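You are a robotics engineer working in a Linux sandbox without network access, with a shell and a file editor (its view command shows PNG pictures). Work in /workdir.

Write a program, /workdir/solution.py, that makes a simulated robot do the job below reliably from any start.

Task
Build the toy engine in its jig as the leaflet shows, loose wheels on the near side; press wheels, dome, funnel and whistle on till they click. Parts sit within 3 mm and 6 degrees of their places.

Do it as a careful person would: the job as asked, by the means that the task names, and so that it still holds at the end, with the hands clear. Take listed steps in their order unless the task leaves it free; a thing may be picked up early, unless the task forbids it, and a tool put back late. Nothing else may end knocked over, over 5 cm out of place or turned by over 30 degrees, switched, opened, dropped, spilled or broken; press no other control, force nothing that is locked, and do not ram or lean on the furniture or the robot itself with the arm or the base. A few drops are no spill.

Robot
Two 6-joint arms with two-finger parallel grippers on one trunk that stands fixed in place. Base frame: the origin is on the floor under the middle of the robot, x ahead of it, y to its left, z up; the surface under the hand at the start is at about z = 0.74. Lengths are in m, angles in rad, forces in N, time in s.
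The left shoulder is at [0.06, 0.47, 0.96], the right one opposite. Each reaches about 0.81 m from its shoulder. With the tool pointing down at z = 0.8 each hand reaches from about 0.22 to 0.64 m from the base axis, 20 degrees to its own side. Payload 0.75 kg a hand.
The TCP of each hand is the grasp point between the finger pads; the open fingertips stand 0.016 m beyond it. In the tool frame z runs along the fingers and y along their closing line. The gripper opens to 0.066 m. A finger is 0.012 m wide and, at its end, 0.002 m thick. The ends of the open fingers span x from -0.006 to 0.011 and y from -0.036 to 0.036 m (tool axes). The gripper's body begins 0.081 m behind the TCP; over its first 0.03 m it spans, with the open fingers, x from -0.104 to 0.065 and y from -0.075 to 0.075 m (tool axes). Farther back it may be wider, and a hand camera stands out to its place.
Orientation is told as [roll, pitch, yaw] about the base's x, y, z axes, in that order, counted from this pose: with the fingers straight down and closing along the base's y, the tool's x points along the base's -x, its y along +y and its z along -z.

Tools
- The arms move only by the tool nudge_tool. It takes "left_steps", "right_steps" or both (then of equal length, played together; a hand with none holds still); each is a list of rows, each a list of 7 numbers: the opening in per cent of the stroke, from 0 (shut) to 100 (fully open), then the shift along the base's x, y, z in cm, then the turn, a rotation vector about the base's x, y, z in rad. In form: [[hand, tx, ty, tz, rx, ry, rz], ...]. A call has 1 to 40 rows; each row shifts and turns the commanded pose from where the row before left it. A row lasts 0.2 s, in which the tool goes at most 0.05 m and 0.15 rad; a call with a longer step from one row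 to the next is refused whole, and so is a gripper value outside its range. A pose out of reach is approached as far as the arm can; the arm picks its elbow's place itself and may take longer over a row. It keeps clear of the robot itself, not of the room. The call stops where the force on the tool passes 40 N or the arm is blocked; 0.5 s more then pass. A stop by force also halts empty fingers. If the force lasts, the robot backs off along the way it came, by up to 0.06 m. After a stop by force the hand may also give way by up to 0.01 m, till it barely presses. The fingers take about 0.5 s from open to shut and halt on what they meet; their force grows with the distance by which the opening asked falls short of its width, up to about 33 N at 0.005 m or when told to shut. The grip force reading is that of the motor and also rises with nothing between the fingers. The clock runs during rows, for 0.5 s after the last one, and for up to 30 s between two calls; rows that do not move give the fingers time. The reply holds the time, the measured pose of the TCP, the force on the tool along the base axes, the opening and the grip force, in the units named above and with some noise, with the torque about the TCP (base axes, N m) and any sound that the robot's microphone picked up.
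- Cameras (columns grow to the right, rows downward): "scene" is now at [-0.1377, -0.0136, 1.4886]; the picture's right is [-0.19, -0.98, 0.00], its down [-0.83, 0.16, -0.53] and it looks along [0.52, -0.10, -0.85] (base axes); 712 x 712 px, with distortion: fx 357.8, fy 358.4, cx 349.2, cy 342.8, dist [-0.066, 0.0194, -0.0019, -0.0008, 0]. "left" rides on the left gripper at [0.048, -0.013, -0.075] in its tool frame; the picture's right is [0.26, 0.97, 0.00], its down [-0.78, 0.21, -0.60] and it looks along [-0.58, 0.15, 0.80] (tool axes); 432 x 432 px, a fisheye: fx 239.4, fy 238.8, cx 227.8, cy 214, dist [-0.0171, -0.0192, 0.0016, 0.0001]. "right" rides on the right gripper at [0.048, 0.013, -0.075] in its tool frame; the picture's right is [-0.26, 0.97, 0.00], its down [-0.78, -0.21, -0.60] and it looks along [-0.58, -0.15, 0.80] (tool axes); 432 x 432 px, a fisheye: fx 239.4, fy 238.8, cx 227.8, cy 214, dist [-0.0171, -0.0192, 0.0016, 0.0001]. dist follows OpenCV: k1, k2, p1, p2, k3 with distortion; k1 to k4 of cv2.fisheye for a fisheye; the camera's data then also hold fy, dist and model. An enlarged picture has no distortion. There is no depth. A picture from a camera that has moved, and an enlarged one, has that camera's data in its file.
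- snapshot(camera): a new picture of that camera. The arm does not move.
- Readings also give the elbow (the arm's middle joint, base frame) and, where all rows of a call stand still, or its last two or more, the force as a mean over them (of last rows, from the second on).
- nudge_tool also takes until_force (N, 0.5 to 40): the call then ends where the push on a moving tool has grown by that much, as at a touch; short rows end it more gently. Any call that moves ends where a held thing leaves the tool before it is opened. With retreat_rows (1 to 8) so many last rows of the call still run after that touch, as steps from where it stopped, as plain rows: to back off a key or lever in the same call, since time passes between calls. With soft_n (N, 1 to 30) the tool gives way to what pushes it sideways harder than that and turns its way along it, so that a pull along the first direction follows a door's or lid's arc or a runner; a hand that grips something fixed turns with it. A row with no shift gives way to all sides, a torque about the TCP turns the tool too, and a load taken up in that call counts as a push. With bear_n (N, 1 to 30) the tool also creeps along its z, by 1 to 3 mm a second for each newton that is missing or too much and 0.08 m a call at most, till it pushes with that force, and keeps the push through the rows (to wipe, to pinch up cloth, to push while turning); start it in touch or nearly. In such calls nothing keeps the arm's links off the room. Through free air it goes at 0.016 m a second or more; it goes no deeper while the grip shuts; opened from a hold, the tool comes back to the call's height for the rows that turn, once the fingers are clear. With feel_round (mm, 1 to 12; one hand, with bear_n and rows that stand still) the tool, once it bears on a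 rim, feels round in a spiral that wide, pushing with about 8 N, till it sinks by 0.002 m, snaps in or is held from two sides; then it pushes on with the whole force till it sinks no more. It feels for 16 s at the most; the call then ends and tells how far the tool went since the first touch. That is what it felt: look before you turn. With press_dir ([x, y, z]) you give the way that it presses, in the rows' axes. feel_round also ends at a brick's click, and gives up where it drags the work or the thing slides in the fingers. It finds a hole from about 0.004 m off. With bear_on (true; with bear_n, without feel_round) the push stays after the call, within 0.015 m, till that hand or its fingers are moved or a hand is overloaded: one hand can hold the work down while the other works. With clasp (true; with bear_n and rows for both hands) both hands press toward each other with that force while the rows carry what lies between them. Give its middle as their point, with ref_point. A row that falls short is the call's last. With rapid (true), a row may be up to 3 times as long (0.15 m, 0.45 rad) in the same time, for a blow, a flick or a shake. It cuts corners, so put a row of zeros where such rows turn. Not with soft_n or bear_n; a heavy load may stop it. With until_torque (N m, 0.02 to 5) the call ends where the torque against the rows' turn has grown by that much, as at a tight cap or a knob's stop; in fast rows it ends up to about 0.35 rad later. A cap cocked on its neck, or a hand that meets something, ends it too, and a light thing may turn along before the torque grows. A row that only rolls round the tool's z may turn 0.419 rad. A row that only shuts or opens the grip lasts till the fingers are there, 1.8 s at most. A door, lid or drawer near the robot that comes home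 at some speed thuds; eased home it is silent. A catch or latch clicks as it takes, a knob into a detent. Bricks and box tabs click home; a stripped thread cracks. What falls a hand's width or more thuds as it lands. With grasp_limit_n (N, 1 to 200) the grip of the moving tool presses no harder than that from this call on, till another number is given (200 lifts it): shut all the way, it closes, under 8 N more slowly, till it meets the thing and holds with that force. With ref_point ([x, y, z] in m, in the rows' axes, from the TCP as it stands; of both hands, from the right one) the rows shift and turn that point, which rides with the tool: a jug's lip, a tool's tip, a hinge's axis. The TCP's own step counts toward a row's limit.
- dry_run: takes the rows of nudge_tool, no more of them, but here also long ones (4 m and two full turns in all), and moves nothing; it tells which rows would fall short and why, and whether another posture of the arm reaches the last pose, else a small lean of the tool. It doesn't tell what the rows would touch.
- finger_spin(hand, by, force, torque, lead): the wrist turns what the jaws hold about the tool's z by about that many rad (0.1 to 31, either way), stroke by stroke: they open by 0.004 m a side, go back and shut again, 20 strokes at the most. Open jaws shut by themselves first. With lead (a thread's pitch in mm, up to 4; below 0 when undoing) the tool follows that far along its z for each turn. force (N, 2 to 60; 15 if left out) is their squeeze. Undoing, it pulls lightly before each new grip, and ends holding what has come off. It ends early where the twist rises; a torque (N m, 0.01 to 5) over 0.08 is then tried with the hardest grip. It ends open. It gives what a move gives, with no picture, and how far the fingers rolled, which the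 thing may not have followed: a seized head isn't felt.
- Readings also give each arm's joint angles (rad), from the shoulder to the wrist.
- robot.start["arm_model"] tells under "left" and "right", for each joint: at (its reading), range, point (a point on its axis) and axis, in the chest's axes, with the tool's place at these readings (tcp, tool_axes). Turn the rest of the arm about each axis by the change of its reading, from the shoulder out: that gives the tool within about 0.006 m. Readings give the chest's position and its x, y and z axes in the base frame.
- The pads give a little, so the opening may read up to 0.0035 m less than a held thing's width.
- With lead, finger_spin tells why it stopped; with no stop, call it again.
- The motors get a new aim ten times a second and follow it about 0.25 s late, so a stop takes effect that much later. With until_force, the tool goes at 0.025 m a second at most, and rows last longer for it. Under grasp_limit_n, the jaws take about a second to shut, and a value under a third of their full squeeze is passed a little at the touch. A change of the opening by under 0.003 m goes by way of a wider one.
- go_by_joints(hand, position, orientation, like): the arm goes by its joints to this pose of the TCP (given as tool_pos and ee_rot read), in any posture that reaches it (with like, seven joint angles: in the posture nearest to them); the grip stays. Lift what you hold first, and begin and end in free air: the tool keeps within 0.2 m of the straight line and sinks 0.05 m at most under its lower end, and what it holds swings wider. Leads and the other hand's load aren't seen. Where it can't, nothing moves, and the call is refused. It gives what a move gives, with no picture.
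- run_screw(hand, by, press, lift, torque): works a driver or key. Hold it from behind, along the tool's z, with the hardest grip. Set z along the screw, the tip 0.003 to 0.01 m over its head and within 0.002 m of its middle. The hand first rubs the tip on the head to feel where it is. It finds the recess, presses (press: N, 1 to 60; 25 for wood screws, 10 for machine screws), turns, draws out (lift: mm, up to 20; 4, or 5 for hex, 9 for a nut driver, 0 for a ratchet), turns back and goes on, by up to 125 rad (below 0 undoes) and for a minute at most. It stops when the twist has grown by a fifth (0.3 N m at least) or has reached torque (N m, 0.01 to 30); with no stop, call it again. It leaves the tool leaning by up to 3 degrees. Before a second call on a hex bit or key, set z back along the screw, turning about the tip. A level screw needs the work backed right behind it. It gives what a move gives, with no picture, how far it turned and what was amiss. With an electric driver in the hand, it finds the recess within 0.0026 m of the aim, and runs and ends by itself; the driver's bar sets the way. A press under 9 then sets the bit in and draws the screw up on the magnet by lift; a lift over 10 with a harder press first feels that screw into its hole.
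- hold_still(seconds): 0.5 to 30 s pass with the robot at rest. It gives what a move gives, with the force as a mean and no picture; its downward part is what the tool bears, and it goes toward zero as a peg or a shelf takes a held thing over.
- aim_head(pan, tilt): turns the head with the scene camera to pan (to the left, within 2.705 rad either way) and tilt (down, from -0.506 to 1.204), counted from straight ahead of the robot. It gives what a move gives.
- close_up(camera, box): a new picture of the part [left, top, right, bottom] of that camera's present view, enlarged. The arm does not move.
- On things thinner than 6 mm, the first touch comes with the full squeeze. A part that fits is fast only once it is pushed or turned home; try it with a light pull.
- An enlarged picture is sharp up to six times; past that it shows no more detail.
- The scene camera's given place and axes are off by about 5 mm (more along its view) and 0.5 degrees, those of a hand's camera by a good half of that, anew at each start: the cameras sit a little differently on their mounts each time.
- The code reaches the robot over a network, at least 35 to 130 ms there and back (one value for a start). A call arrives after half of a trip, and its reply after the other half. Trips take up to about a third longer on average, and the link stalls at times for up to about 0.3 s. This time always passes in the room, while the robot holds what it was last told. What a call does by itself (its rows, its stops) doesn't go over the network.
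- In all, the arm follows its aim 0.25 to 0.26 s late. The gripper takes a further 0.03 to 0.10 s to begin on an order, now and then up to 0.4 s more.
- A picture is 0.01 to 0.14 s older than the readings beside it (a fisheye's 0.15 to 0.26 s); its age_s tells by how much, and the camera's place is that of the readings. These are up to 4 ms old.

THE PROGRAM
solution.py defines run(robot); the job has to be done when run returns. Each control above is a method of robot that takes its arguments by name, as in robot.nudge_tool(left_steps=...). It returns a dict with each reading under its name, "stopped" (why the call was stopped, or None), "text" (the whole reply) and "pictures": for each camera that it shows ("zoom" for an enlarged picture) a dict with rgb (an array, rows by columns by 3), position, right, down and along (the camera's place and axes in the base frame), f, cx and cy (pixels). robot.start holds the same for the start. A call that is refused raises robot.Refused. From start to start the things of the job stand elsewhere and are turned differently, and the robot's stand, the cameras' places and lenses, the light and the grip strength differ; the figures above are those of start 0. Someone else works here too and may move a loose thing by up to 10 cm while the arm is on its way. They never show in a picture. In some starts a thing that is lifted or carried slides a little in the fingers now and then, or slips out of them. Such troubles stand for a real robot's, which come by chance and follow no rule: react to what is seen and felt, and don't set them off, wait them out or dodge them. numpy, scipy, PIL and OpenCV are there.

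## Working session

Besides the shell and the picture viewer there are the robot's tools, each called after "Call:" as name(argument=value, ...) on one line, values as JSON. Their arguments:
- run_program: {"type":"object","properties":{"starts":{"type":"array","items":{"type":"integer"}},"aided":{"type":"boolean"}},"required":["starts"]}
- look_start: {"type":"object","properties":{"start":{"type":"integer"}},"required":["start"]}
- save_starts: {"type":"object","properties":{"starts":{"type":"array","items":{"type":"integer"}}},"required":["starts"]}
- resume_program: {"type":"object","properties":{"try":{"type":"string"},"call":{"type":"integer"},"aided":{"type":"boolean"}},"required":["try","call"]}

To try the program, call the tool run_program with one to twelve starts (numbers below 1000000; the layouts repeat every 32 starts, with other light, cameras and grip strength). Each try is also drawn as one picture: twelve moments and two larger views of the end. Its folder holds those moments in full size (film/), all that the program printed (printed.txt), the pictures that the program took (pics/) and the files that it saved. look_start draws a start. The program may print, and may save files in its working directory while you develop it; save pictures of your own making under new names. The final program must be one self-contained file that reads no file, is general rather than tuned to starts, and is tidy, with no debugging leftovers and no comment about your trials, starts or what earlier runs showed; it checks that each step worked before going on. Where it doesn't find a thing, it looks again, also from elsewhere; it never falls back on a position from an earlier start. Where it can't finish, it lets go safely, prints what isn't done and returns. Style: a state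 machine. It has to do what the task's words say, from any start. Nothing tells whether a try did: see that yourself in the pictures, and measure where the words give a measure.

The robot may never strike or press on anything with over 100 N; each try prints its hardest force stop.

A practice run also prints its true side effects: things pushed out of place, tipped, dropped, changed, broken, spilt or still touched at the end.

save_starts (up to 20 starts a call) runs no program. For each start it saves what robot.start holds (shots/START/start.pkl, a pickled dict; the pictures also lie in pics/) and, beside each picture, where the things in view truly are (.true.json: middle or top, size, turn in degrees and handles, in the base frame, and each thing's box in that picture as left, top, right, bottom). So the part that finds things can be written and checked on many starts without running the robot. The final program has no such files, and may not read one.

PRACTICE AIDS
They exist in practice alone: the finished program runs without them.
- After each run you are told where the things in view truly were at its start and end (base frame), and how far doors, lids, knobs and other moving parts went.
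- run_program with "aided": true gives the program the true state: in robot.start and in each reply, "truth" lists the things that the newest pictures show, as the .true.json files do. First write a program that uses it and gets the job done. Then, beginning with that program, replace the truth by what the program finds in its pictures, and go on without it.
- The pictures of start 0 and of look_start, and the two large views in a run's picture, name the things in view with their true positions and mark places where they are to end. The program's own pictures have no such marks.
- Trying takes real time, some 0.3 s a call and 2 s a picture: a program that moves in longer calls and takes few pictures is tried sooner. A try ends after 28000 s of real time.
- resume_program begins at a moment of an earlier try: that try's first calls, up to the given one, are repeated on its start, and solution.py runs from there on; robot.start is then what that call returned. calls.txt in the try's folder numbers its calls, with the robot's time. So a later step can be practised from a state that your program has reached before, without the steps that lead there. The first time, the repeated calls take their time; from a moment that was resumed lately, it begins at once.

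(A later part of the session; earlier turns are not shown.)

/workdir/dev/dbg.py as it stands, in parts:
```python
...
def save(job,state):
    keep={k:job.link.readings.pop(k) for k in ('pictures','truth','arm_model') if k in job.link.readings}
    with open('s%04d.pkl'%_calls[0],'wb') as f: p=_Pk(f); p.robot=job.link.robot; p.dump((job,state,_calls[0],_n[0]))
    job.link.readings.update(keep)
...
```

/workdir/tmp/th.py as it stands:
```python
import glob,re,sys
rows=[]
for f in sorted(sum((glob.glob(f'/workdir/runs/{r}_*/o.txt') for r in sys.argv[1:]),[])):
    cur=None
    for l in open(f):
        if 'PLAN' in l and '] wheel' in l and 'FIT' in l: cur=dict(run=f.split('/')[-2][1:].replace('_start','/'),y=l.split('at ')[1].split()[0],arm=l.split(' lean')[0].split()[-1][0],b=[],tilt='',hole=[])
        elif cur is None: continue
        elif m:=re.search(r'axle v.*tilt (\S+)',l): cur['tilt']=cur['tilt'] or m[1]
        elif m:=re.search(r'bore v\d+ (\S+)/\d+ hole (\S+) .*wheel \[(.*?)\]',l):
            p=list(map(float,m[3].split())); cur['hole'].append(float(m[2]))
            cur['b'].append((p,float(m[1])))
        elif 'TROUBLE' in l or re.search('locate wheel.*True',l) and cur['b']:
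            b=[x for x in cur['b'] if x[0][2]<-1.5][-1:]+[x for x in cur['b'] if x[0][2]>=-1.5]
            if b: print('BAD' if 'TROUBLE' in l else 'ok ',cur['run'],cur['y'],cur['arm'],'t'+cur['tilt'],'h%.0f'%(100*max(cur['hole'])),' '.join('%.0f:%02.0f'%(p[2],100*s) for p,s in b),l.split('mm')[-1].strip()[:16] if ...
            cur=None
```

Call:
run_program(starts=[72,104,65,89,91,43,45,46,47,48,49,50], aided=false)

```text
start 72: the program ran to its end; ended at 2180 s after 1684 calls; force stops 0; side effects: none; picture: runs/061_start72/film.png
truly, at the start (base frame, m): wheeled axle middle [0.541, 0.361, 0.773], turned 130.0 degrees; walnut keeper middle [0.523, 0.16, 0.749], turned 174.0 degrees; wheeled axle middle [0.402, 0.193, 0.773], turned 144.0 degrees; walnut keeper middle [0.232, 0.18, 0.749], turned 56.0 degrees; wheeled axle middle [0.249, 0.266, 0.773], turned -94.0 degrees; walnut keeper middle [0.347, 0.094, 0.749], turned 30.0 degrees; yellow buffer beam middle [0.578, 0.09, 0.75], turned -24.0 degrees; walnut footplate middle [0.311, -0.09, 0.745], turned -103.0 degrees; green boiler middle [0.554, -0.256, 0.762], turned -102.0 degrees; black smokebox middle [0.492, -0.514, 0.762], turned 109.0 degrees; blue cab middle [0.316, -0.393, 0.773], turned 43.0 degrees; white cab roof middle [0.361, -0.278, 0.745], turned 152.0 degrees; loose red wheel middle [0.567, 0.005, 0.746], turned -154.0 degrees; loose red wheel middle [0.581, 0.269, 0.746], turned -10.0 degrees; loose red wheel middle [0.361, 0.287, 0.746], turned -33.0 degrees; yellow dome middle [0.439, -0.254, 0.752], turned 57.0 degrees
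truly, at the end (base frame, m): wheeled axle middle [0.43, -0.05, 0.773], turned 90.0 degrees; walnut keeper middle [0.429, -0.102, 0.788], turned 90.0 degrees; wheeled axle middle [0.429, -0.102, 0.773], turned 90.0 degrees; walnut keeper middle [0.431, 0.002, 0.788], turned -90.0 degrees; wheeled axle middle [0.43, 0.002, 0.773], turned -90.0 degrees; walnut keeper middle [0.429, -0.05, 0.788], turned 90.0 degrees; yellow buffer beam middle [0.431, -0.161, 0.788], turned 90.0 degrees; yellow buffer beam middle [0.43, 0.06, 0.788], turned -90.0 degrees; walnut footplate middle [0.43, -0.05, 0.803], turned -90.0 degrees; green boiler middle [0.43, -0.05, 0.83], turned -90.0 degrees; black smokebox middle [0.43, -0.128, 0.83], turned -90.0 degrees; blue cab middle [0.43, 0.028, 0.841], turned -90.0 degrees; white cab roof middle [0.43, 0.028, 0.879], turned 32.0 degrees; loose red wheel middle [0.402, -0.102, 0.773], turned -90.0 degrees; loose red wheel middle [0.403, 0.002, 0.773], turned -90.0 degrees; loose red wheel middle [0.402, -0.05, 0.773], turned -90.0 degrees
Setback: the axle at -52 mm does not show in its place.
Setback: something holds the right hand up.
The engine is built.

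start 104: the program ran to its end; ended at 1973 s after 1492 calls; force stops 0; side effects: none; picture: runs/061_start104/film.png
truly, at the start (base frame, m): wheeled axle middle [0.541, 0.361, 0.773], turned 130.0 degrees; walnut keeper middle [0.523, 0.16, 0.749], turned 174.0 degrees; wheeled axle middle [0.402, 0.193, 0.773], turned 144.0 degrees; walnut keeper middle [0.232, 0.18, 0.749], turned 56.0 degrees; wheeled axle middle [0.249, 0.266, 0.773], turned -94.0 degrees; walnut keeper middle [0.347, 0.094, 0.749], turned 30.0 degrees; yellow buffer beam middle [0.578, 0.09, 0.75], turned -24.0 degrees; walnut footplate middle [0.311, -0.09, 0.745], turned -103.0 degrees; green boiler middle [0.554, -0.256, 0.762], turned -102.0 degrees; black smokebox middle [0.492, -0.514, 0.762], turned 109.0 degrees; blue cab middle [0.316, -0.393, 0.773], turned 43.0 degrees; white cab roof middle [0.361, -0.278, 0.745], turned 152.0 degrees; loose red wheel middle [0.567, 0.005, 0.746], turned -154.0 degrees; loose red wheel middle [0.581, 0.269, 0.746], turned -10.0 degrees; loose red wheel middle [0.361, 0.287, 0.746], turned -33.0 degrees; yellow dome middle [0.439, -0.254, 0.752], turned 57.0 degrees
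truly, at the end (base frame, m): wheeled axle middle [0.43, -0.102, 0.773], turned 90.0 degrees; walnut keeper middle [0.429, -0.102, 0.788], turned 90.0 degrees; wheeled axle middle [0.43, -0.051, 0.773], turned -89.0 degrees; walnut keeper middle [0.429, 0.001, 0.788], turned -90.0 degrees; wheeled axle middle [0.43, 0.001, 0.773], turned -90.0 degrees; walnut keeper middle [0.429, -0.051, 0.788], turned 90.0 degrees; yellow buffer beam middle [0.429, -0.161, 0.788], turned 90.0 degrees; yellow buffer beam middle [0.429, 0.059, 0.788], turned -90.0 degrees; walnut footplate middle [0.429, -0.05, 0.803], turned -90.0 degrees; green boiler middle [0.429, -0.05, 0.83], turned -90.0 degrees; black smokebox middle [0.429, -0.128, 0.83], turned -90.0 degrees; blue cab middle [0.43, 0.027, 0.841], turned -91.0 degrees; white cab roof middle [0.429, 0.027, 0.879], turned 32.0 degrees; loose red wheel middle [0.402, -0.103, 0.773], turned -90.0 degrees; loose red wheel middle [0.403, 0.001, 0.773], turned -90.0 degrees; loose red wheel middle [0.402, -0.051, 0.773], turned -89.0 degrees
Setback: the right arm was stopped: stopped in row 4 (right hand): the held thing left the tool; the commanded pose is now the measured one.
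The engine is built.

start 65: the program ran to its end; ended at 2032 s after 1548 calls; force stops 0; side effects: none; picture: runs/061_start65/film.png
truly, at the start (base frame, m): wheeled axle middle [0.618, -0.066, 0.773], turned 66.0 degrees; walnut keeper middle [0.584, 0.23, 0.749], turned -10.0 degrees; wheeled axle middle [0.42, 0.122, 0.773], turned -171.0 degrees; walnut keeper middle [0.441, 0.432, 0.749], turned -87.0 degrees; wheeled axle middle [0.446, 0.507, 0.773], turned -6.0 degrees; walnut keeper middle [0.529, 0.46, 0.749], turned -53.0 degrees; yellow buffer beam middle [0.588, 0.051, 0.75], turned 180.0 degrees; yellow buffer beam middle [0.441, 0.275, 0.75], turned -49.0 degrees; walnut footplate middle [0.42, -0.047, 0.745], turned -96.0 degrees; green boiler middle [0.626, -0.235, 0.762], turned 77.0 degrees; black smokebox middle [0.428, -0.427, 0.762], turned 47.0 degrees; blue cab middle [0.465, -0.223, 0.773], turned -142.0 degrees; white cab roof middle [0.732, -0.426, 0.745], turned -164.0 degrees; loose red wheel middle [0.65, 0.076, 0.746], turned 140.0 degrees; loose red wheel middle [0.633, 0.339, 0.746], turned -63.0 degrees; loose red wheel middle [0.52, 0.303, 0.746], turned -105.0 degrees
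truly, at the end (base frame, m): wheeled axle middle [0.532, -0.052, 0.773], turned 90.0 degrees; wheeled axle middle [0.531, 0.0, 0.773], turned -90.0 degrees; wheeled axle middle [0.53, 0.052, 0.773], turned -90.0 degrees; yellow buffer beam middle [0.531, 0.111, 0.788], turned 90.0 degrees; yellow buffer beam middle [0.531, -0.11, 0.788], turned -90.0 degrees; walnut footplate middle [0.531, 0.0, 0.803], turned -90.0 degrees; green boiler middle [0.53, 0.0, 0.83], turned 90.0 degrees; black smokebox middle [0.531, -0.078, 0.83], turned -90.0 degrees; blue cab middle [0.53, 0.079, 0.841], turned -90.0 degrees; white cab roof middle [0.531, 0.078, 0.879], turned -180.0 degrees; loose red wheel middle [0.504, 0.0, 0.773], turned -90.0 degrees; loose red wheel middle [0.504, -0.052, 0.773], turned 90.0 degrees; loose red wheel middle [0.502, 0.052, 0.773], turned -90.0 degrees; yellow dome middle [0.53, -0.026, 0.864], turned -39.0 degrees; black funnel middle [0.53, -0.078, 0.874], turned -112.0 degrees; red whistle middle [0.53, 0.078, 0.898], turned 84.0 degrees
The engine is built.

start 89: the program ran to its end; ended at 2282 s after 1779 calls; force stops 0; side effects: none; picture: runs/061_start89/film.png
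truly, at the start (base frame, m): wheeled axle middle [0.33, 0.227, 0.773], turned -16.0 degrees; walnut keeper middle [0.399, 0.067, 0.749], turned -78.0 degrees; wheeled axle middle [0.605, 0.403, 0.773], turned -93.0 degrees; walnut keeper middle [0.318, 0.134, 0.749], turned 59.0 degrees; wheeled axle middle [0.409, 0.289, 0.773], turned 173.0 degrees; walnut keeper middle [0.35, 0.387, 0.749], turned -77.0 degrees; yellow buffer beam middle [0.564, 0.06, 0.75], turned 85.0 degrees; yellow buffer beam middle [0.334, 0.301, 0.75], turned 144.0 degrees; walnut footplate middle [0.342, -0.112, 0.745], turned 39.0 degrees; green boiler middle [0.587, -0.206, 0.762], turned -53.0 degrees; black smokebox middle [0.475, -0.426, 0.762], turned -105.0 degrees; blue cab middle [0.455, -0.279, 0.773], turned -132.0 degrees; white cab roof middle [0.572, -0.021, 0.745], turned -47.0 degrees; loose red wheel middle [0.624, 0.289, 0.746], turned 79.0 degrees; loose red wheel middle [0.498, 0.436, 0.746], turned 63.0 degrees; loose red wheel middle [0.355, 0.466, 0.746], turned -146.0 degrees
truly, at the end (base frame, m): wheeled axle middle [0.482, 0.052, 0.773], turned 90.0 degrees; wheeled axle middle [0.48, -0.052, 0.773], turned -90.0 degrees; wheeled axle middle [0.481, 0.0, 0.773], turned 90.0 degrees; yellow buffer beam middle [0.481, 0.11, 0.788], turned 90.0 degrees; yellow buffer beam middle [0.48, -0.111, 0.788], turned 90.0 degrees; walnut footplate middle [0.481, 0.0, 0.803], turned 90.0 degrees; green boiler middle [0.481, 0.0, 0.83], turned -90.0 degrees; black smokebox middle [0.481, -0.078, 0.83], turned -90.0 degrees; blue cab middle [0.481, 0.078, 0.841], turned 90.0 degrees; white cab roof middle [0.481, 0.078, 0.879], turned -52.0 degrees; loose red wheel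 middle [0.453, -0.052, 0.773], turned -90.0 degrees; loose red wheel middle [0.455, 0.052, 0.773], turned 90.0 degrees; loose red wheel middle [0.454, 0.0, 0.773], turned -90.0 degrees; yellow dome middle [0.481, -0.026, 0.864], turned -113.0 degrees; black funnel middle [0.481, -0.078, 0.874], turned 38.0 degrees; red whistle middle [0.481, 0.078, 0.898], turned 76.0 degrees
Setback: the axle is not where it was.
Setback: the axle at -52 mm does not show in its place.
The engine is built.

start 91: the program ran to its end; ended at 2403 s after 1789 calls; force stops 0; side effects: none; picture: runs/061_start91/film.png
truly, at the start (base frame, m): wheeled axle middle [0.51, 0.386, 0.773], turned 173.0 degrees; walnut keeper middle [0.284, -0.023, 0.749], turned -58.0 degrees; wheeled axle middle [0.413, 0.39, 0.773], turned -47.0 degrees; walnut keeper middle [0.558, 0.077, 0.749], turned -79.0 degrees; wheeled axle middle [0.648, 0.175, 0.773], turned 143.0 degrees; walnut keeper middle [0.284, 0.419, 0.749], turned -73.0 degrees; yellow buffer beam middle [0.607, 0.244, 0.75], turned 93.0 degrees; yellow buffer beam middle [0.38, 0.029, 0.75], turned 50.0 degrees; walnut footplate middle [0.293, -0.281, 0.745], turned 87.0 degrees; green boiler middle [0.687, -0.281, 0.762], turned -152.0 degrees; black smokebox middle [0.357, -0.104, 0.762], turned -97.0 degrees; blue cab middle [0.438, -0.471, 0.773], turned -11.0 degrees; white cab roof middle [0.569, -0.024, 0.745], turned 173.0 degrees; loose red wheel middle [0.361, 0.113, 0.746], turned -40.0 degrees; loose red wheel middle [0.386, 0.202, 0.746], turned -171.0 degrees; loose red wheel middle [0.3, 0.241, 0.746], turned -26.0 degrees
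truly, at the end (base frame, m): wheeled axle middle [0.48, 0.0, 0.773], turned 90.0 degrees; wheeled axle middle [0.48, 0.053, 0.773], turned -90.0 degrees; wheeled axle middle [0.482, -0.052, 0.773], turned 90.0 degrees; yellow buffer beam middle [0.48, -0.11, 0.788], turned 90.0 degrees; yellow buffer beam middle [0.48, 0.111, 0.788], turned -90.0 degrees; walnut footplate middle [0.481, 0.0, 0.803], turned -90.0 degrees; green boiler middle [0.481, 0.001, 0.83], turned -90.0 degrees; black smokebox middle [0.481, -0.077, 0.83], turned -90.0 degrees; blue cab middle [0.481, 0.078, 0.841], turned 91.0 degrees; white cab roof middle [0.481, 0.078, 0.879], turned -16.0 degrees; loose red wheel middle [0.455, -0.052, 0.773], turned 90.0 degrees; loose red wheel middle [0.453, 0.052, 0.773], turned -90.0 degrees; loose red wheel middle [0.453, 0.0, 0.773], turned -90.0 degrees; yellow dome middle [0.481, -0.026, 0.864], turned -82.0 degrees; black funnel middle [0.481, -0.078, 0.874], turned 38.0 degrees; red whistle middle [0.481, 0.078, 0.898], turned 33.0 degrees
Setback: the wheel at +0 mm does not go home.
Setback: the wheel at +0 mm does not go home.
The engine is built.

start 43: the program ran to its end; ended at 1534 s after 1290 calls; force stops 0; side effects: none; picture: runs/061_start43/film.png
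truly, at the start (base frame, m): wheeled axle middle [0.569, 0.152, 0.773], turned -45.0 degrees; walnut keeper middle [0.408, 0.355, 0.749], turned -76.0 degrees; wheeled axle middle [0.51, 0.43, 0.773], turned 5.0 degrees; walnut keeper middle [0.483, 0.221, 0.749], turned 180.0 degrees; wheeled axle middle [0.316, 0.269, 0.773], turned 99.0 degrees; walnut keeper middle [0.568, 0.373, 0.749], turned 158.0 degrees; yellow buffer beam middle [0.314, 0.369, 0.75], turned -167.0 degrees; yellow buffer beam middle [0.28, 0.162, 0.75], turned 108.0 degrees; walnut footplate middle [0.272, -0.006, 0.745], turned -87.0 degrees; green boiler middle [0.625, -0.17, 0.762], turned 119.0 degrees; black smokebox middle [0.577, -0.334, 0.762], turned 72.0 degrees; blue cab middle [0.594, -0.048, 0.773], turned -7.0 degrees; white cab roof middle [0.521, -0.157, 0.745], turned 1.0 degrees; loose red wheel middle [0.398, 0.267, 0.746], turned -104.0 degrees; loose red wheel middle [0.487, 0.3, 0.746], turned -89.0 degrees; loose red wheel middle [0.314, 0.511, 0.746], turned 5.0 degrees
truly, at the end (base frame, m): wheeled axle middle [0.429, -0.001, 0.773], turned -90.0 degrees; wheeled axle middle [0.431, 0.05, 0.773], turned 90.0 degrees; wheeled axle middle [0.432, 0.103, 0.773], turned 90.0 degrees; yellow buffer beam middle [0.43, -0.06, 0.788], turned -90.0 degrees; yellow buffer beam middle [0.43, 0.161, 0.788], turned 89.0 degrees; walnut footplate middle [0.43, 0.051, 0.803], turned 90.0 degrees; green boiler middle [0.43, 0.051, 0.83], turned 90.0 degrees; black smokebox middle [0.429, -0.028, 0.83], turned 90.0 degrees; blue cab middle [0.431, 0.129, 0.841], turned 0.0 degrees; white cab roof middle [0.43, 0.128, 0.879], turned -31.0 degrees; loose red wheel middle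 [0.404, 0.103, 0.773], turned -90.0 degrees; loose red wheel middle [0.401, -0.001, 0.773], turned -90.0 degrees; loose red wheel middle [0.403, 0.051, 0.773], turned -90.0 degrees; yellow dome middle [0.43, 0.025, 0.864], turned -17.0 degrees; black funnel middle [0.43, -0.027, 0.874], turned -5.0 degrees; red whistle middle [0.431, 0.129, 0.898], turned 79.0 degrees
Setback: the footplate has not come up in the fingers as it was taken.
Setback: the left arm was stopped: stopped in row 1 (left hand): the held thing left the tool; the commanded pose is now the measured one.
The engine is built.

start 45: the program ran to its end; ended at 1650 s after 1372 calls; force stops 0; side effects: none; picture: runs/061_start45/film.png
truly, at the start (base frame, m): wheeled axle middle [0.521, 0.085, 0.773], turned 59.0 degrees; walnut keeper middle [0.228, 0.248, 0.749], turned -87.0 degrees; wheeled axle middle [0.607, 0.161, 0.773], turned -73.0 degrees; walnut keeper middle [0.528, -0.009, 0.749], turned 97.0 degrees; wheeled axle middle [0.496, 0.302, 0.773], turned 138.0 degrees; walnut keeper middle [0.397, 0.279, 0.749], turned -31.0 degrees; yellow buffer beam middle [0.3, 0.057, 0.75], turned 52.0 degrees; yellow buffer beam middle [0.231, 0.13, 0.75], turned -135.0 degrees; walnut footplate middle [0.294, -0.124, 0.745], turned 112.0 degrees; green boiler middle [0.502, -0.281, 0.762], turned -173.0 degrees; black smokebox middle [0.332, -0.361, 0.762], turned -68.0 degrees; blue cab middle [0.455, -0.374, 0.773], turned -129.0 degrees; white cab roof middle [0.585, -0.1, 0.745], turned 117.0 degrees; loose red wheel middle [0.314, 0.128, 0.746], turned -58.0 degrees; loose red wheel middle [0.431, 0.155, 0.746], turned 2.0 degrees; loose red wheel middle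 [0.455, 0.392, 0.746], turned 88.0 degrees
truly, at the end (base frame, m): wheeled axle middle [0.43, -0.051, 0.773], turned -90.0 degrees; wheeled axle middle [0.431, -0.103, 0.773], turned -90.0 degrees; wheeled axle middle [0.431, 0.002, 0.773], turned 90.0 degrees; walnut keeper middle [0.429, -0.05, 0.788], turned 90.0 degrees; yellow buffer beam middle [0.43, 0.06, 0.788], turned 89.0 degrees; yellow buffer beam middle [0.43, -0.161, 0.788], turned -91.0 degrees; walnut footplate middle [0.43, -0.05, 0.803], turned 90.0 degrees; green boiler middle [0.43, -0.051, 0.83], turned -90.0 degrees; black smokebox middle [0.43, -0.128, 0.83], turned 90.0 degrees; blue cab middle [0.431, 0.027, 0.841], turned 90.0 degrees; white cab roof middle [0.431, 0.028, 0.879], turned 147.0 degrees; loose red wheel middle [0.404, 0.002, 0.773], turned 90.0 degrees; loose red wheel middle [0.404, -0.103, 0.773], turned 90.0 degrees; loose red wheel middle [0.403, -0.05, 0.773], turned 90.0 degrees; yellow dome middle [0.43, -0.076, 0.864], turned -19.0 degrees; black funnel middle [0.43, -0.128, 0.874], turned -121.0 degrees
The engine is built.

start 46: the program ran to its end; ended at 1718 s after 1443 calls; force stops 0; side effects: none; picture: runs/061_start46/film.png
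truly, at the start (base frame, m): wheeled axle middle [0.656, 0.237, 0.773], turned 55.0 degrees; walnut keeper middle [0.503, 0.092, 0.749], turned 39.0 degrees; wheeled axle middle [0.31, 0.258, 0.773], turned -109.0 degrees; walnut keeper middle [0.287, 0.071, 0.749], turned -120.0 degrees; wheeled axle middle [0.568, 0.226, 0.773], turned -128.0 degrees; walnut keeper middle [0.389, 0.005, 0.749], turned -29.0 degrees; yellow buffer beam middle [0.324, 0.175, 0.75], turned -150.0 degrees; yellow buffer beam middle [0.556, -0.162, 0.75], turned 6.0 degrees; walnut footplate middle [0.351, -0.226, 0.745], turned 141.0 degrees; green boiler middle [0.58, -0.305, 0.762], turned 128.0 degrees; black smokebox middle [0.484, -0.466, 0.762], turned -126.0 degrees; blue cab middle [0.357, -0.539, 0.773], turned -62.0 degrees; white cab roof middle [0.264, -0.411, 0.745], turned 127.0 degrees; loose red wheel middle [0.584, -0.048, 0.746], turned 68.0 degrees; loose red wheel middle [0.411, 0.136, 0.746], turned -142.0 degrees; loose red wheel middle [0.435, 0.257, 0.746], turned -177.0 degrees
truly, at the end (base frame, m): wheeled axle middle [0.482, -0.099, 0.773], turned -90.0 degrees; walnut keeper middle [0.48, -0.151, 0.788], turned 90.0 degrees; wheeled axle middle [0.48, -0.047, 0.773], turned -90.0 degrees; walnut keeper middle [0.479, -0.047, 0.788], turned -90.0 degrees; wheeled axle middle [0.481, -0.151, 0.773], turned 90.0 degrees; walnut keeper middle [0.483, -0.099, 0.788], turned 90.0 degrees; yellow buffer beam middle [0.481, 0.012, 0.788], turned -89.0 degrees; yellow buffer beam middle [0.48, -0.209, 0.788], turned 90.0 degrees; walnut footplate middle [0.481, -0.099, 0.803], turned -90.0 degrees; green boiler middle [0.48, -0.099, 0.83], turned 90.0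 degrees; black smokebox middle [0.48, -0.177, 0.83], turned -90.0 degrees; blue cab middle [0.48, -0.021, 0.841], turned 180.0 degrees; white cab roof middle [0.481, -0.021, 0.879], turned 19.0 degrees; loose red wheel middle [0.453, -0.151, 0.773], turned 90.0 degrees; loose red wheel middle [0.453, -0.047, 0.773], turned -90.0 degrees; loose red wheel middle [0.454, -0.099, 0.773], turned -90.0 degrees
Setback: something holds the right hand up.
Setback: something holds the right hand up.
The engine is built.

start 47: the program ran to its end; ended at 1986 s after 1620 calls; force stops 0; side effects: none; picture: runs/061_start47/film.png
truly, at the start (base frame, m): wheeled axle middle [0.593, 0.081, 0.773], turned -81.0 degrees; walnut keeper middle [0.598, 0.296, 0.749], turned -66.0 degrees; wheeled axle middle [0.586, 0.161, 0.773], turned -41.0 degrees; walnut keeper middle [0.523, 0.297, 0.749], turned 48.0 degrees; wheeled axle middle [0.355, 0.309, 0.773], turned 142.0 degrees; walnut keeper middle [0.36, 0.229, 0.749], turned -122.0 degrees; yellow buffer beam middle [0.498, 0.426, 0.75], turned 156.0 degrees; yellow buffer beam middle [0.641, 0.357, 0.75], turned 140.0 degrees; walnut footplate middle [0.35, 0.058, 0.745], turned -118.0 degrees; green boiler middle [0.493, -0.327, 0.762], turned -89.0 degrees; black smokebox middle [0.398, -0.147, 0.762], turned -87.0 degrees; blue cab middle [0.562, -0.044, 0.773], turned 74.0 degrees; white cab roof middle [0.268, -0.211, 0.745], turned -147.0 degrees; loose red wheel middle [0.445, 0.223, 0.746], turned 63.0 degrees; loose red wheel middle [0.435, 0.297, 0.746], turned -110.0 degrees; loose red wheel middle [0.293, 0.387, 0.746], turned -101.0 degrees
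truly, at the end (base frame, m): wheeled axle middle [0.481, -0.051, 0.773], turned -89.0 degrees; wheeled axle middle [0.482, 0.001, 0.773], turned -90.0 degrees; wheeled axle middle [0.481, 0.053, 0.773], turned 90.0 degrees; yellow buffer beam middle [0.48, -0.11, 0.788], turned 90.0 degrees; yellow buffer beam middle [0.481, 0.111, 0.788], turned 89.0 degrees; walnut footplate middle [0.48, 0.0, 0.803], turned -90.0 degrees; green boiler middle [0.481, 0.001, 0.83], turned -90.0 degrees; black smokebox middle [0.48, -0.077, 0.83], turned -90.0 degrees; blue cab middle [0.481, 0.079, 0.841], turned -90.0 degrees; white cab roof middle [0.48, 0.078, 0.879], turned 79.0 degrees; loose red wheel middle [0.453, -0.052, 0.773], turned 91.0 degrees; loose red wheel middle [0.454, 0.053, 0.773], turned -90.0 degrees; loose red wheel middle [0.454, 0.001, 0.773], turned -90.0 degrees; yellow dome middle [0.48, -0.025, 0.864], turned -12.0 degrees; black funnel middle [0.48, -0.077, 0.874], turned 126.0 degrees; red whistle middle [0.48, 0.079, 0.898], turned -43.0 degrees
Setback: the right arm was stopped: stopped in row 1 (right hand): the held thing left the tool; the commanded pose is now the measured one.
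Setback: the keeper is not where it was.
The engine is built.

start 48: the program ran to its end; ended at 3624 s after 2223 calls; force stops 0; side effects: none; picture: runs/061_start48/film.png
truly, at the start (base frame, m): wheeled axle middle [0.355, -0.067, 0.773], turned 151.0 degrees; walnut keeper middle [0.659, 0.123, 0.749], turned 6.0 degrees; wheeled axle middle [0.374, 0.326, 0.773], turned -128.0 degrees; walnut keeper middle [0.547, 0.303, 0.749], turned -128.0 degrees; wheeled axle middle [0.564, 0.24, 0.773], turned 102.0 degrees; walnut keeper middle [0.458, 0.33, 0.749], turned 80.0 degrees; yellow buffer beam middle [0.445, 0.018, 0.75], turned 97.0 degrees; yellow buffer beam middle [0.642, 0.191, 0.75], turned -146.0 degrees; walnut footplate middle [0.429, -0.296, 0.745], turned 98.0 degrees; green boiler middle [0.666, -0.049, 0.762], turned 149.0 degrees; black smokebox middle [0.717, -0.514, 0.762], turned 143.0 degrees; blue cab middle [0.506, -0.486, 0.773], turned 144.0 degrees; white cab roof middle [0.401, -0.483, 0.745], turned -139.0 degrees; loose red wheel middle [0.565, 0.082, 0.746], turned 64.0 degrees; loose red wheel middle [0.449, 0.165, 0.746], turned 44.0 degrees; loose red wheel middle [0.353, 0.185, 0.746], turned -32.0 degrees
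truly, at the end (base frame, m): wheeled axle middle [0.531, -0.101, 0.773], turned 91.0 degrees; walnut keeper middle [0.531, -0.153, 0.788], turned -90.0 degrees; wheeled axle middle [0.532, -0.049, 0.773], turned 90.0 degrees; walnut keeper middle [0.531, -0.101, 0.788], turned -90.0 degrees; wheeled axle middle [0.531, -0.153, 0.773], turned 90.0 degrees; walnut keeper middle [0.532, -0.049, 0.788], turned -90.0 degrees; yellow buffer beam middle [0.53, 0.009, 0.788], turned 90.0 degrees; yellow buffer beam middle [0.53, -0.211, 0.788], turned -90.0 degrees; walnut footplate middle [0.416, -0.285, 0.745], turned 105.0 degrees; green boiler middle [0.68, 0.003, 0.762], turned 168.0 degrees; black smokebox middle [0.717, -0.514, 0.762], turned 143.0 degrees; blue cab middle [0.506, -0.486, 0.773], turned 144.0 degrees; white cab roof middle [0.401, -0.483, 0.745], turned -139.0 degrees; loose red wheel middle [0.504, -0.153, 0.773], turned -90.0 degrees; loose red wheel middle [0.503, -0.102, 0.773], turned -89.0 degrees; loose red wheel middle [0.505, -0.049, 0.773], turned 90.0 degrees
Setback: the funnel is not where it was.
Setback: the right arm was stopped: stopped in row 8 (right hand): the held thing left the tool; the commanded pose is now the measured one.
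Setback: the footplate is not where it was.
Setback: the footplate is not where it was.
Setback: the wheel at +0 mm does not show in its place.
Setback: the footplate is not where it was.
Setback: the wheel is not where it was.
Setback: the wheel does not lie as it was set down.
Setback: the footplate is not where it was.
Setback: something holds the right hand up.
Setback: the footplate is not where it was.
Setback: the footplate is not where it was.

start 49: the program ran to its end; ended at 1950 s after 1529 calls; force stops 0; side effects: none; picture: runs/061_start49/film.png
truly, at the start (base frame, m): wheeled axle middle [0.554, -0.035, 0.773], turned 94.0 degrees; walnut keeper middle [0.576, 0.035, 0.749], turned -158.0 degrees; wheeled axle middle [0.688, 0.123, 0.773], turned 49.0 degrees; walnut keeper middle [0.331, 0.234, 0.749], turned -46.0 degrees; wheeled axle middle [0.297, 0.356, 0.773], turned 127.0 degrees; walnut keeper middle [0.414, 0.178, 0.749], turned -127.0 degrees; yellow buffer beam middle [0.23, -0.009, 0.75], turned -169.0 degrees; yellow buffer beam middle [0.38, -0.017, 0.75], turned -158.0 degrees; walnut footplate middle [0.275, -0.179, 0.745], turned -128.0 degrees; green boiler middle [0.465, -0.59, 0.762], turned -162.0 degrees; black smokebox middle [0.554, -0.245, 0.762], turned -13.0 degrees; blue cab middle [0.473, -0.462, 0.773], turned 124.0 degrees; white cab roof middle [0.293, -0.394, 0.745], turned -130.0 degrees; loose red wheel middle [0.557, -0.139, 0.746], turned -106.0 degrees; loose red wheel middle [0.408, 0.101, 0.746], turned -80.0 degrees; loose red wheel middle [0.496, 0.2, 0.746], turned 49.0 degrees
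truly, at the end (base frame, m): wheeled axle middle [0.431, -0.097, 0.773], turned -90.0 degrees; walnut keeper middle [0.43, -0.201, 0.788], turned 90.0 degrees; wheeled axle middle [0.431, -0.202, 0.773], turned 90.0 degrees; walnut keeper middle [0.43, -0.097, 0.788], turned 90.0 degrees; wheeled axle middle [0.429, -0.149, 0.773], turned -90.0 degrees; walnut keeper middle [0.429, -0.149, 0.788], turned -91.0 degrees; yellow buffer beam middle [0.429, -0.039, 0.788], turned -89.0 degrees; yellow buffer beam middle [0.429, -0.26, 0.788], turned -90.0 degrees; walnut footplate middle [0.429, -0.15, 0.803], turned -90.0 degrees; green boiler middle [0.429, -0.149, 0.83], turned -90.0 degrees; black smokebox middle [0.43, -0.228, 0.83], turned 90.0 degrees; blue cab middle [0.429, -0.072, 0.841], turned 0.0 degrees; white cab roof middle [0.43, -0.071, 0.879], turned 35.0 degrees; loose red wheel middle [0.402, -0.149, 0.773], turned -90.0 degrees; loose red wheel middle [0.403, -0.097, 0.773], turned 90.0 degrees; loose red wheel middle [0.403, -0.202, 0.773], turned 90.0 degrees
Setback: the wheel at +0 mm does not show in its place.
The engine is built.

start 50: the program ran to its end; ended at 1912 s after 1509 calls; force stops 0; side effects: none; picture: runs/061_start50/film.png
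truly, at the start (base frame, m): wheeled axle middle [0.591, 0.215, 0.773], turned -100.0 degrees; walnut keeper middle [0.382, 0.272, 0.749], turned 137.0 degrees; wheeled axle middle [0.285, 0.087, 0.773], turned 145.0 degrees; walnut keeper middle [0.315, 0.243, 0.749], turned 75.0 degrees; wheeled axle middle [0.696, 0.405, 0.773], turned -67.0 degrees; walnut keeper middle [0.217, 0.083, 0.749], turned -74.0 degrees; yellow buffer beam middle [0.317, 0.324, 0.75], turned -147.0 degrees; yellow buffer beam middle [0.298, 0.461, 0.75], turned 83.0 degrees; walnut footplate middle [0.311, -0.082, 0.745], turned 97.0 degrees; green boiler middle [0.551, 0.076, 0.762], turned 99.0 degrees; black smokebox middle [0.56, -0.281, 0.762], turned -67.0 degrees; blue cab middle [0.42, -0.265, 0.773], turned -122.0 degrees; white cab roof middle [0.399, -0.388, 0.745], turned -127.0 degrees; loose red wheel middle [0.574, 0.346, 0.746], turned 83.0 degrees; loose red wheel middle [0.458, 0.35, 0.746], turned -37.0 degrees; loose red wheel middle [0.489, 0.445, 0.746], turned 39.0 degrees
truly, at the end (base frame, m): wheeled axle middle [0.43, 0.051, 0.773], turned 90.0 degrees; wheeled axle middle [0.431, 0.103, 0.773], turned -90.0 degrees; wheeled axle middle [0.431, -0.001, 0.773], turned 90.0 degrees; yellow buffer beam middle [0.431, 0.161, 0.788], turned -91.0 degrees; yellow buffer beam middle [0.43, -0.059, 0.788], turned 90.0 degrees; walnut footplate middle [0.43, 0.051, 0.803], turned -90.0 degrees; green boiler middle [0.431, 0.051, 0.83], turned 90.0 degrees; black smokebox middle [0.43, -0.027, 0.83], turned -90.0 degrees; blue cab middle [0.43, 0.129, 0.841], turned 180.0 degrees; white cab roof middle [0.43, 0.129, 0.879], turned 123.0 degrees; loose red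 wheel middle [0.404, -0.002, 0.773], turned 90.0 degrees; loose red wheel middle [0.403, 0.103, 0.773], turned -90.0 degrees; loose red wheel middle [0.403, 0.051, 0.773], turned 90.0 degrees; yellow dome middle [0.431, 0.025, 0.864], turned -72.0 degrees; black funnel middle [0.431, -0.027, 0.874], turned 107.0 degrees; red whistle middle [0.431, 0.129, 0.898], turned -123.0 degrees
Setback: the axle is not where it was.
Setback: the axle at -52 mm has tipped.
The engine is built.
```

```bash
cd /workdir; grep -E 'PLAN|TROUBLE|survey|search|locate footplate|examine|MISPL' runs/061_start48/o.txt | cut -c1-190 | sed 's/  */ /g' | head -120
```

```text
 9 survey missing [] fallen []
 133 PLAN s73 [the axle at +52 mm] funnel at [ 680. -196.] right lean 30>30 w 33.6 cost 0.4+0.5 to [ 600. -542.] 18s
 162 search v24 []
 162 TROUBLE the funnel is not where it was
 168 survey missing [] fallen []
 168 PLAN s89 [the axle at +52 mm] footplate at [ 438. -287.] right lean 54>29 w 58.0 cost 3.1+4.0 RAKE boiler [16. 78.] 26s
 191 examine boiler True
 191 PLAN s95 [the axle at +52 mm] footplate at [ 438. -287.] right lean 54>29 w 58.0 cost 3.1+3.6 RAKE boiler [16. 78.] 26s
 204 examine boiler True
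 220 locate footplate v36 0.97/122 True [-0.1 -1.3 0.5 0. 0. -3.5]
 222 locate footplate v37 0.93/123 True [-0.1 -0.2 0.2 -0. -0. 0.6]
 271 locate footplate v40 0.93/115 True [ 0.3 2. 0.4 0. -0. 8.5]
 284 examine boiler True
 295 survey missing [] fallen []
 295 PLAN s153 [the axle at +52 mm] footplate at [ 438. -285.] right lean 54>29 w 58.0 cost 2.2+3.8 RAKE boiler [22. 51.] 37s
 321 examine boiler True
 340 locate footplate v52 0.95/100 True [-0.3 0.8 0.6 -0. -0. 0.2]
 342 locate footplate v53 0.63/169 True [ 0.1 -0.3 0. 0. 0. -0.9]
 351 TROUBLE the right arm was stopped: stopped in row 8 (right hand): the held thing left the tool; the commanded pose is now the measured one
 357 survey missing [] fallen []
 357 PLAN s183 [the axle at +52 mm] footplate at [ 425. -276.] right lean 54>29 w 58.0 cost 2.2+3.7 RAKE boiler [22. 51.] 19s
 383 examine boiler True
 402 locate footplate v63 0.96/99 True [-0.5 -1.1 0.8 -0. 0. -6.1]
 405 locate footplate v64 0.60/169 False [0. 0. 0. 0. 0. 0.]
 405 search v64 []
 405 TROUBLE the footplate is not where it was
 416 survey missing [] fallen []
 416 PLAN s208 [the axle at +52 mm] footplate at [ 425. -276.] right lean 54>29 w 58.0 cost 2.2+3.6 RAKE boiler [22. 51.] 23s
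 442 examine boiler True
 461 locate footplate v74 0.97/100 True [-0.3 -0.8 0.8 0. -0. -5.9]
 464 locate footplate v75 0.59/170 False [0. 0. 0. 0. 0. 0.]
 464 search v75 []
 464 TROUBLE the footplate is not where it was
 475 survey missing ['footplate'] fallen []
 487 search v83 []
 501 search v84 []
 522 search v85 []
 532 search v86 []
 552 search v87 []
 566 search v88 []
 576 search v89 []
 594 search v90 []
 601 search v91 []
 615 search v92 []
 615 PLAN s281 [the axle at +52 mm] axle at [365. -59.] right lean 45>45 w 8.0 cost 1.0+1.2 FIT 5s
 685 PLAN s340 [the axle at +0 mm] axle at [385. 337.] left lean 45>52 w 8.0 cost 1.0+2.6 FIT 2s
 796 PLAN s453 [the axle at -52 mm] axle at [578. 252.] left lean 0>0 w 10.0 cost 0.0+0.0 to [360. 84.] 1s
 832 PLAN s481 [the axle at -52 mm] axle at [361. 82.] right lean 45>45 w 8.0 cost 1.0+1.2 FIT 0s
 893 PLAN s532 [the wheel at +0 mm] wheel at [460. 175.] left lean 0>0 w 44.0 cost 0.0+0.0 to [360. 84.] 1s
 936 PLAN s565 [the wheel at +0 mm] wheel at [360. 84.] right lean 36>55 w 44.0 cost 0.7+2.1 FIT 0s
 995 TROUBLE the wheel at +0 mm does not show in its place
1023 examine the wheel at +0 mm False
1060 examine the axle at +0 mm False
1079 examine the axle at -52 mm True
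1110 examine the axle at +52 mm False
1120 survey missing ['wheel', 'footplate'] fallen []
1134 search v174 []
1149 search v175 []
1170 search v176 []
1179 search v177 []
1199 search v178 [('wheel', array([ 514., -113., 746.]))]
1213 search v179 []
1224 search v180 []
1241 search v181 []
1248 search v182 []
1262 search v183 [('footplate', array([ 412., -226., 745.]))]
1262 PLAN s724 [the axle at +52 mm] footplate at [ 412. -226.] right lean 54>29 w 58.0 cost 2.2+3.2 RAKE boiler [22. 51.] 6s
1277 examine boiler True
1286 locate footplate v186 0.57/116 False [0. 0. 0. 0. 0. 0.]
1286 search v186 []
1286 TROUBLE the footplate is not where it was
1329 examine the axle at -52 mm True
1338 survey missing ['footplate'] fallen []
1352 search v196 []
1365 search v197 []
1385 search v198 []
1394 search v199 []
1412 search v200 []
1425 search v201 []
1435 search v202 []
1453 search v203 []
1460 search v204 []
1474 search v205 []
1474 PLAN s797 [the axle at +52 mm] dome at [ 474. -128.] right lean 12>12 w 28.0 cost 0.1+0.1 to [ 640. -416.] 54s
1543 PLAN s828 [the axle at +52 mm] wheel at [ 514. -113.] right lean 24 cost 4.0 DRAG [-30. -6.] 43s
1582 search v210 []
1582 TROUBLE the wheel is not where it was
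1592 examine the axle at -52 mm True
1601 survey missing ['wheel', 'footplate'] fallen []
1614 search v220 []
1626 search v221 []
1644 search v222 []
1653 search v223 []
1671 search v224 [('wheel', array([512., -96., 762.]))]
1685 search v225 []
1696 search v226 []
1712 search v227 []
1720 search v228 []
1734 search v229 []
1734 PLAN s895 [the axle at +52 mm] wheel at [512. -96.] right lean 27>27 w 44.0 cost 0.8+0.4 to [ 400. -310.] 4s
1785 TROUBLE the wheel does not lie as it was set down
1793 examine the axle at -52 mm True
1802 survey missing ['footplate'] fallen []
1818 search v243 []
1829 search v244 []
1849 search v245 []
1858 search v246 []
1879 search v247 []
1893 search v248 []
1903 search v249 []
1920 search v250 []
1927 search v251 []
1941 search v252 [('footplate', array([ 412., -226., 745.]))]
1941 PLAN s991 [the axle at +52 mm] footplate at [ 412. -226.] right lean 54>29 w 58.0 cost 2.2+3.3 RAKE boiler [22. 51.] 7s
1957 examine boiler True
1966 locate footplate v255 0.66/101 True [-0.5 -1.2 0.7 0. -0. -1.9]
1968 locate footplate v256 0.39/168 False [0. 0. 0. 0. 0. 0.]
1968 search v256 []
1968 TROUBLE the footplate is not where it was
1985 examine the axle at -52 mm True
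```

```bash
cd /workdir; cat > tmp/mv.py <<'E'
import sys,glob,numpy as np,cv2
from PIL import Image
r=sys.argv[1]; ims=[]
for n in sys.argv[2:]:
    f=f'/workdir/runs/{r}/v{int(n):03d}.jpg' if n.isdigit() else f'/workdir/runs/{r}/{n}'
    im=np.array(Image.open(f).convert('RGB').resize((520,520))); cv2.putText(im,n[-18:],(5,22),0,.7,(255,255,0),2); ims.append(im)
c=3 if len(ims)!=4 else 2
while len(ims)%c: ims.append(ims[0]*0)
Image.fromarray(np.vstack([np.hstack(ims[i:i+c]) for i in range(0,len(ims),c)])).save('/workdir/tmp/m.png')
E
ls runs/061_start48/pics | grep -E '^2[23][0-9]_.*png' | tr '\n' ' '; python3 tmp/mv.py 061_start48 37 53 64 186 255 256
```

```text
220_left.png 221_zoom.png 229_right.png 232_right.png 236_scene.png 237_zoom.png 238_zoom.png 239_zoom.png 
```

View /workdir/tmp/m.png

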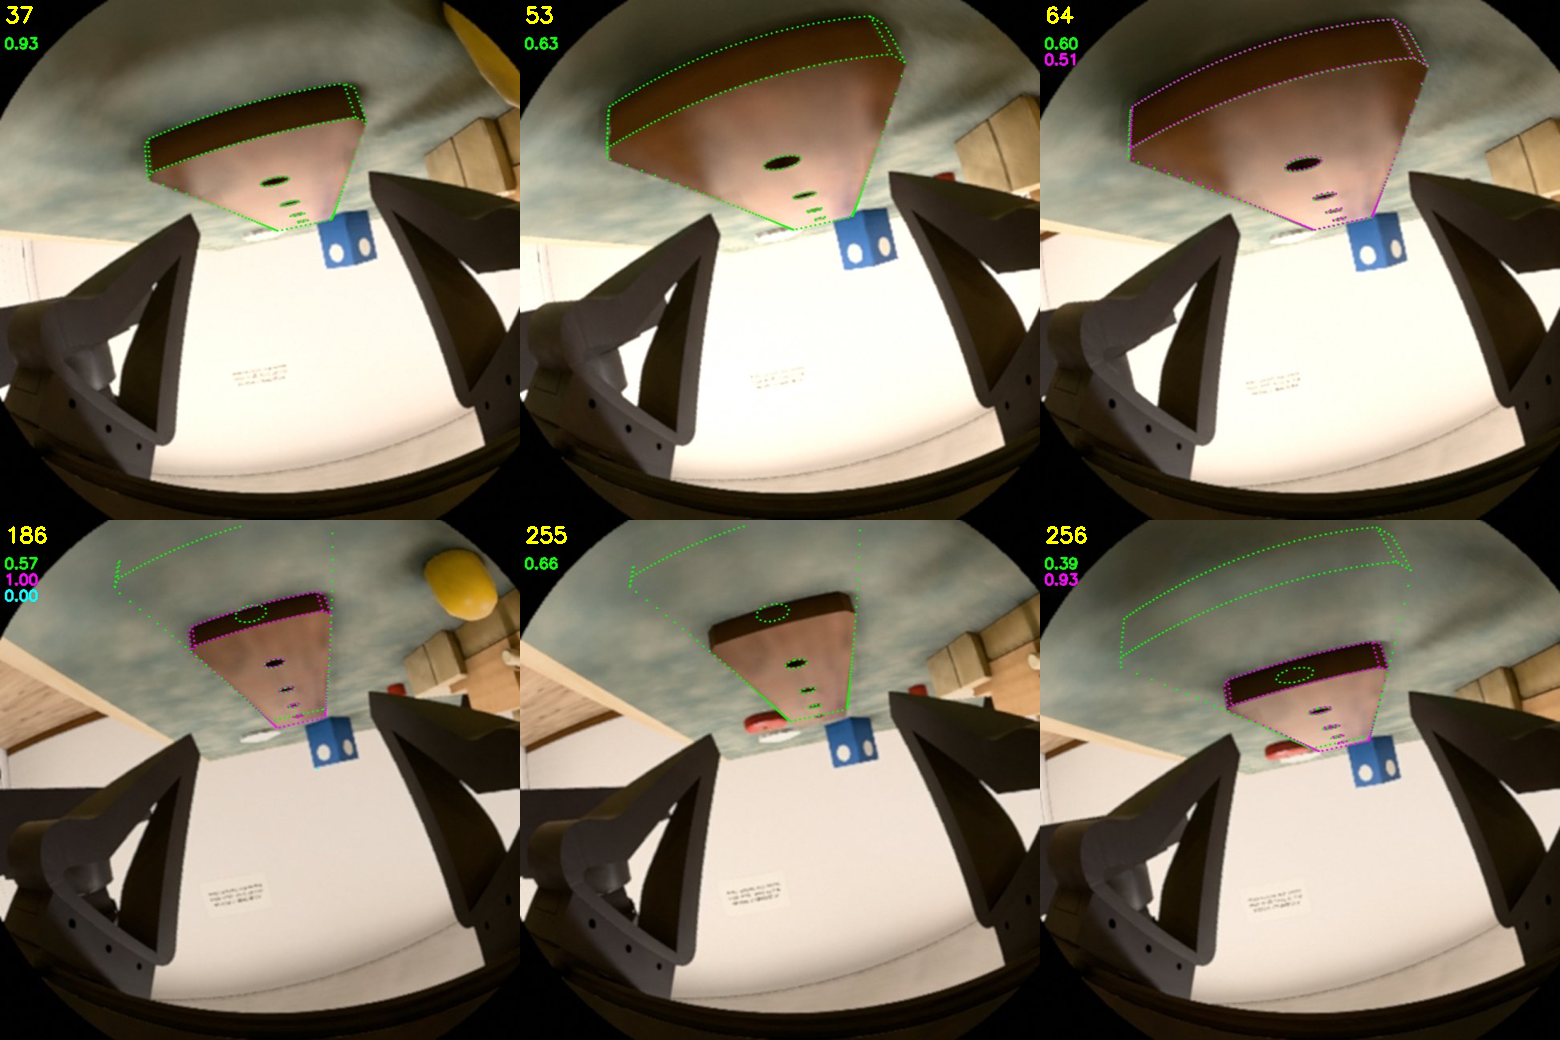

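```bash
cd /workdir; grep -h END runs/061_*/o.txt | sed 's/  */ /g' | tr '\n' ';'; echo; for s in 72 46; do grep -B7 'TROUBLE something holds' runs/061_start$s/o.txt | cut -c1-160 | sed 's/  */ /g'; echo; done; grep -B5 'TROUBLE something holds' runs/061_start48/o.txt | cut -c1-160; python3 tmp/th.py 061 | grep BAD | cut -c1-150; python3 tmp/th.py 061 | wc -l
```

```text
1973 END calls 1492 views 248 real 3036 cpu 192;1534 END calls 1290 views 215 real 2337 cpu 81;1650 END calls 1372 views 221 real 2561 cpu 83;1718 END calls 1443 views 253 real 2648 cpu 87;1986 END calls 1620 views 258 real 2894 cpu 101;3624 END calls 2223 views 471 real 4540 cpu 609;1950 END calls 1529 views 266 real 2828 cpu 102;1912 END calls 1509 views 239 real 2762 cpu 93;2031 END calls 1548 views 249 real 3032 cpu 135;2180 END calls 1684 views 284 real 3353 cpu 214;2282 END calls 1779 views 282 real 3362 cpu 192;2402 END calls 1789 views 280 real 3396 cpu 177;
1868 FIT call 1408 real 2837
1869 held v241 0.94 n 165 0.94 [ 0.1 0.2 -0.1 -0.6 1.1 -3.9] gap 51.6
1880 engine v242 0.79/133 [ 1.2 -0.1 -0.3]
1880 held v242 1.00 n 165 1.00 [ 0.2 -0.2 0.2 3.1 5. 1.2] gap 51.6
1882 engine v243 0.83/131 [ 1.1 0.1 -0.4]
1882 held v243 1.00 n 165 1.00 [ 0.2 -0.2 0.2 3.1 5. 1. ] gap 51.6
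1884 adv True n 2 end 88.5 miss [ 0.5 -0.7 -87.8 5.5 0.2 -3. ] lag [0.5 0.1 2.8]
1885 TROUBLE something holds the right hand up

1331 gap 0.0 -> 51.1
1333 FIT call 1123 real 1894
1334 held v195 0.97 n 164 0.97 [ 0.1 -0.4 -0.2 3.4 -3.7 9.2] gap 51.1
1345 engine v196 0.83/115 [ 1.4 -0.3 -1. ]
1345 held v196 1.00 n 164 1.00 [ 0.3 -0. 0. 0.1 5.9 1. ] gap 51.1
1348 engine v197 0.87/107 [ 1.3 -0.6 -1.2]
1348 held v197 1.00 n 164 1.00 [ 0.3 -0.1 0. 0.3 5.4 1.1] gap 51.1
1350 TROUBLE something holds the right hand up
--
1401 FIT call 1173 real 2000
1402 held v209 1.00 n 162 1.00 [-0. -0.3 0.1 2.2 -6.2 -0.8] gap 51.4
1416 engine v210 0.87/94 [ 0.9 -0.2 -0.8]
1416 held v210 1.00 n 162 1.00 [ 0. 0. -0. -0.4 0.6 -0.1] gap 51.4
1418 engine v211 0.90/100 [ 0.9 0. -0.5]
1418 held v211 1.00 n 162 1.00 [-0. 0. -0. -0.4 -0.4 -0.1] gap 51.4
1421 adv True n 4 end 88.5 miss [ -0.6 -0.4 -87.9 -0.7 2.5 3.9] lag [0.3 0.4 4.8]
1423 TROUBLE something holds the right hand up

2490 INSPECT call 1415 real 3316
2491   engine v371 0.73/302 [-1.   0.9  0.1]
2491   locate wheel v371 1.00/51 True [ 1.5  0.9 -0.5  0.   0.   0. ]
2491 PRESS call 1417 real 3319
2501   engine v372 0.77/252 [-0.5  0.8 -0. ]
2503 TROUBLE something holds the right hand up
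BAD 61/48 +0 r t4.8 h79 -3:41 2:38 4:28 7:33 does not show in
BAD 61/49 +0 r t5.8 h85 -3:53 2:28 7:40 does not show in
38
```

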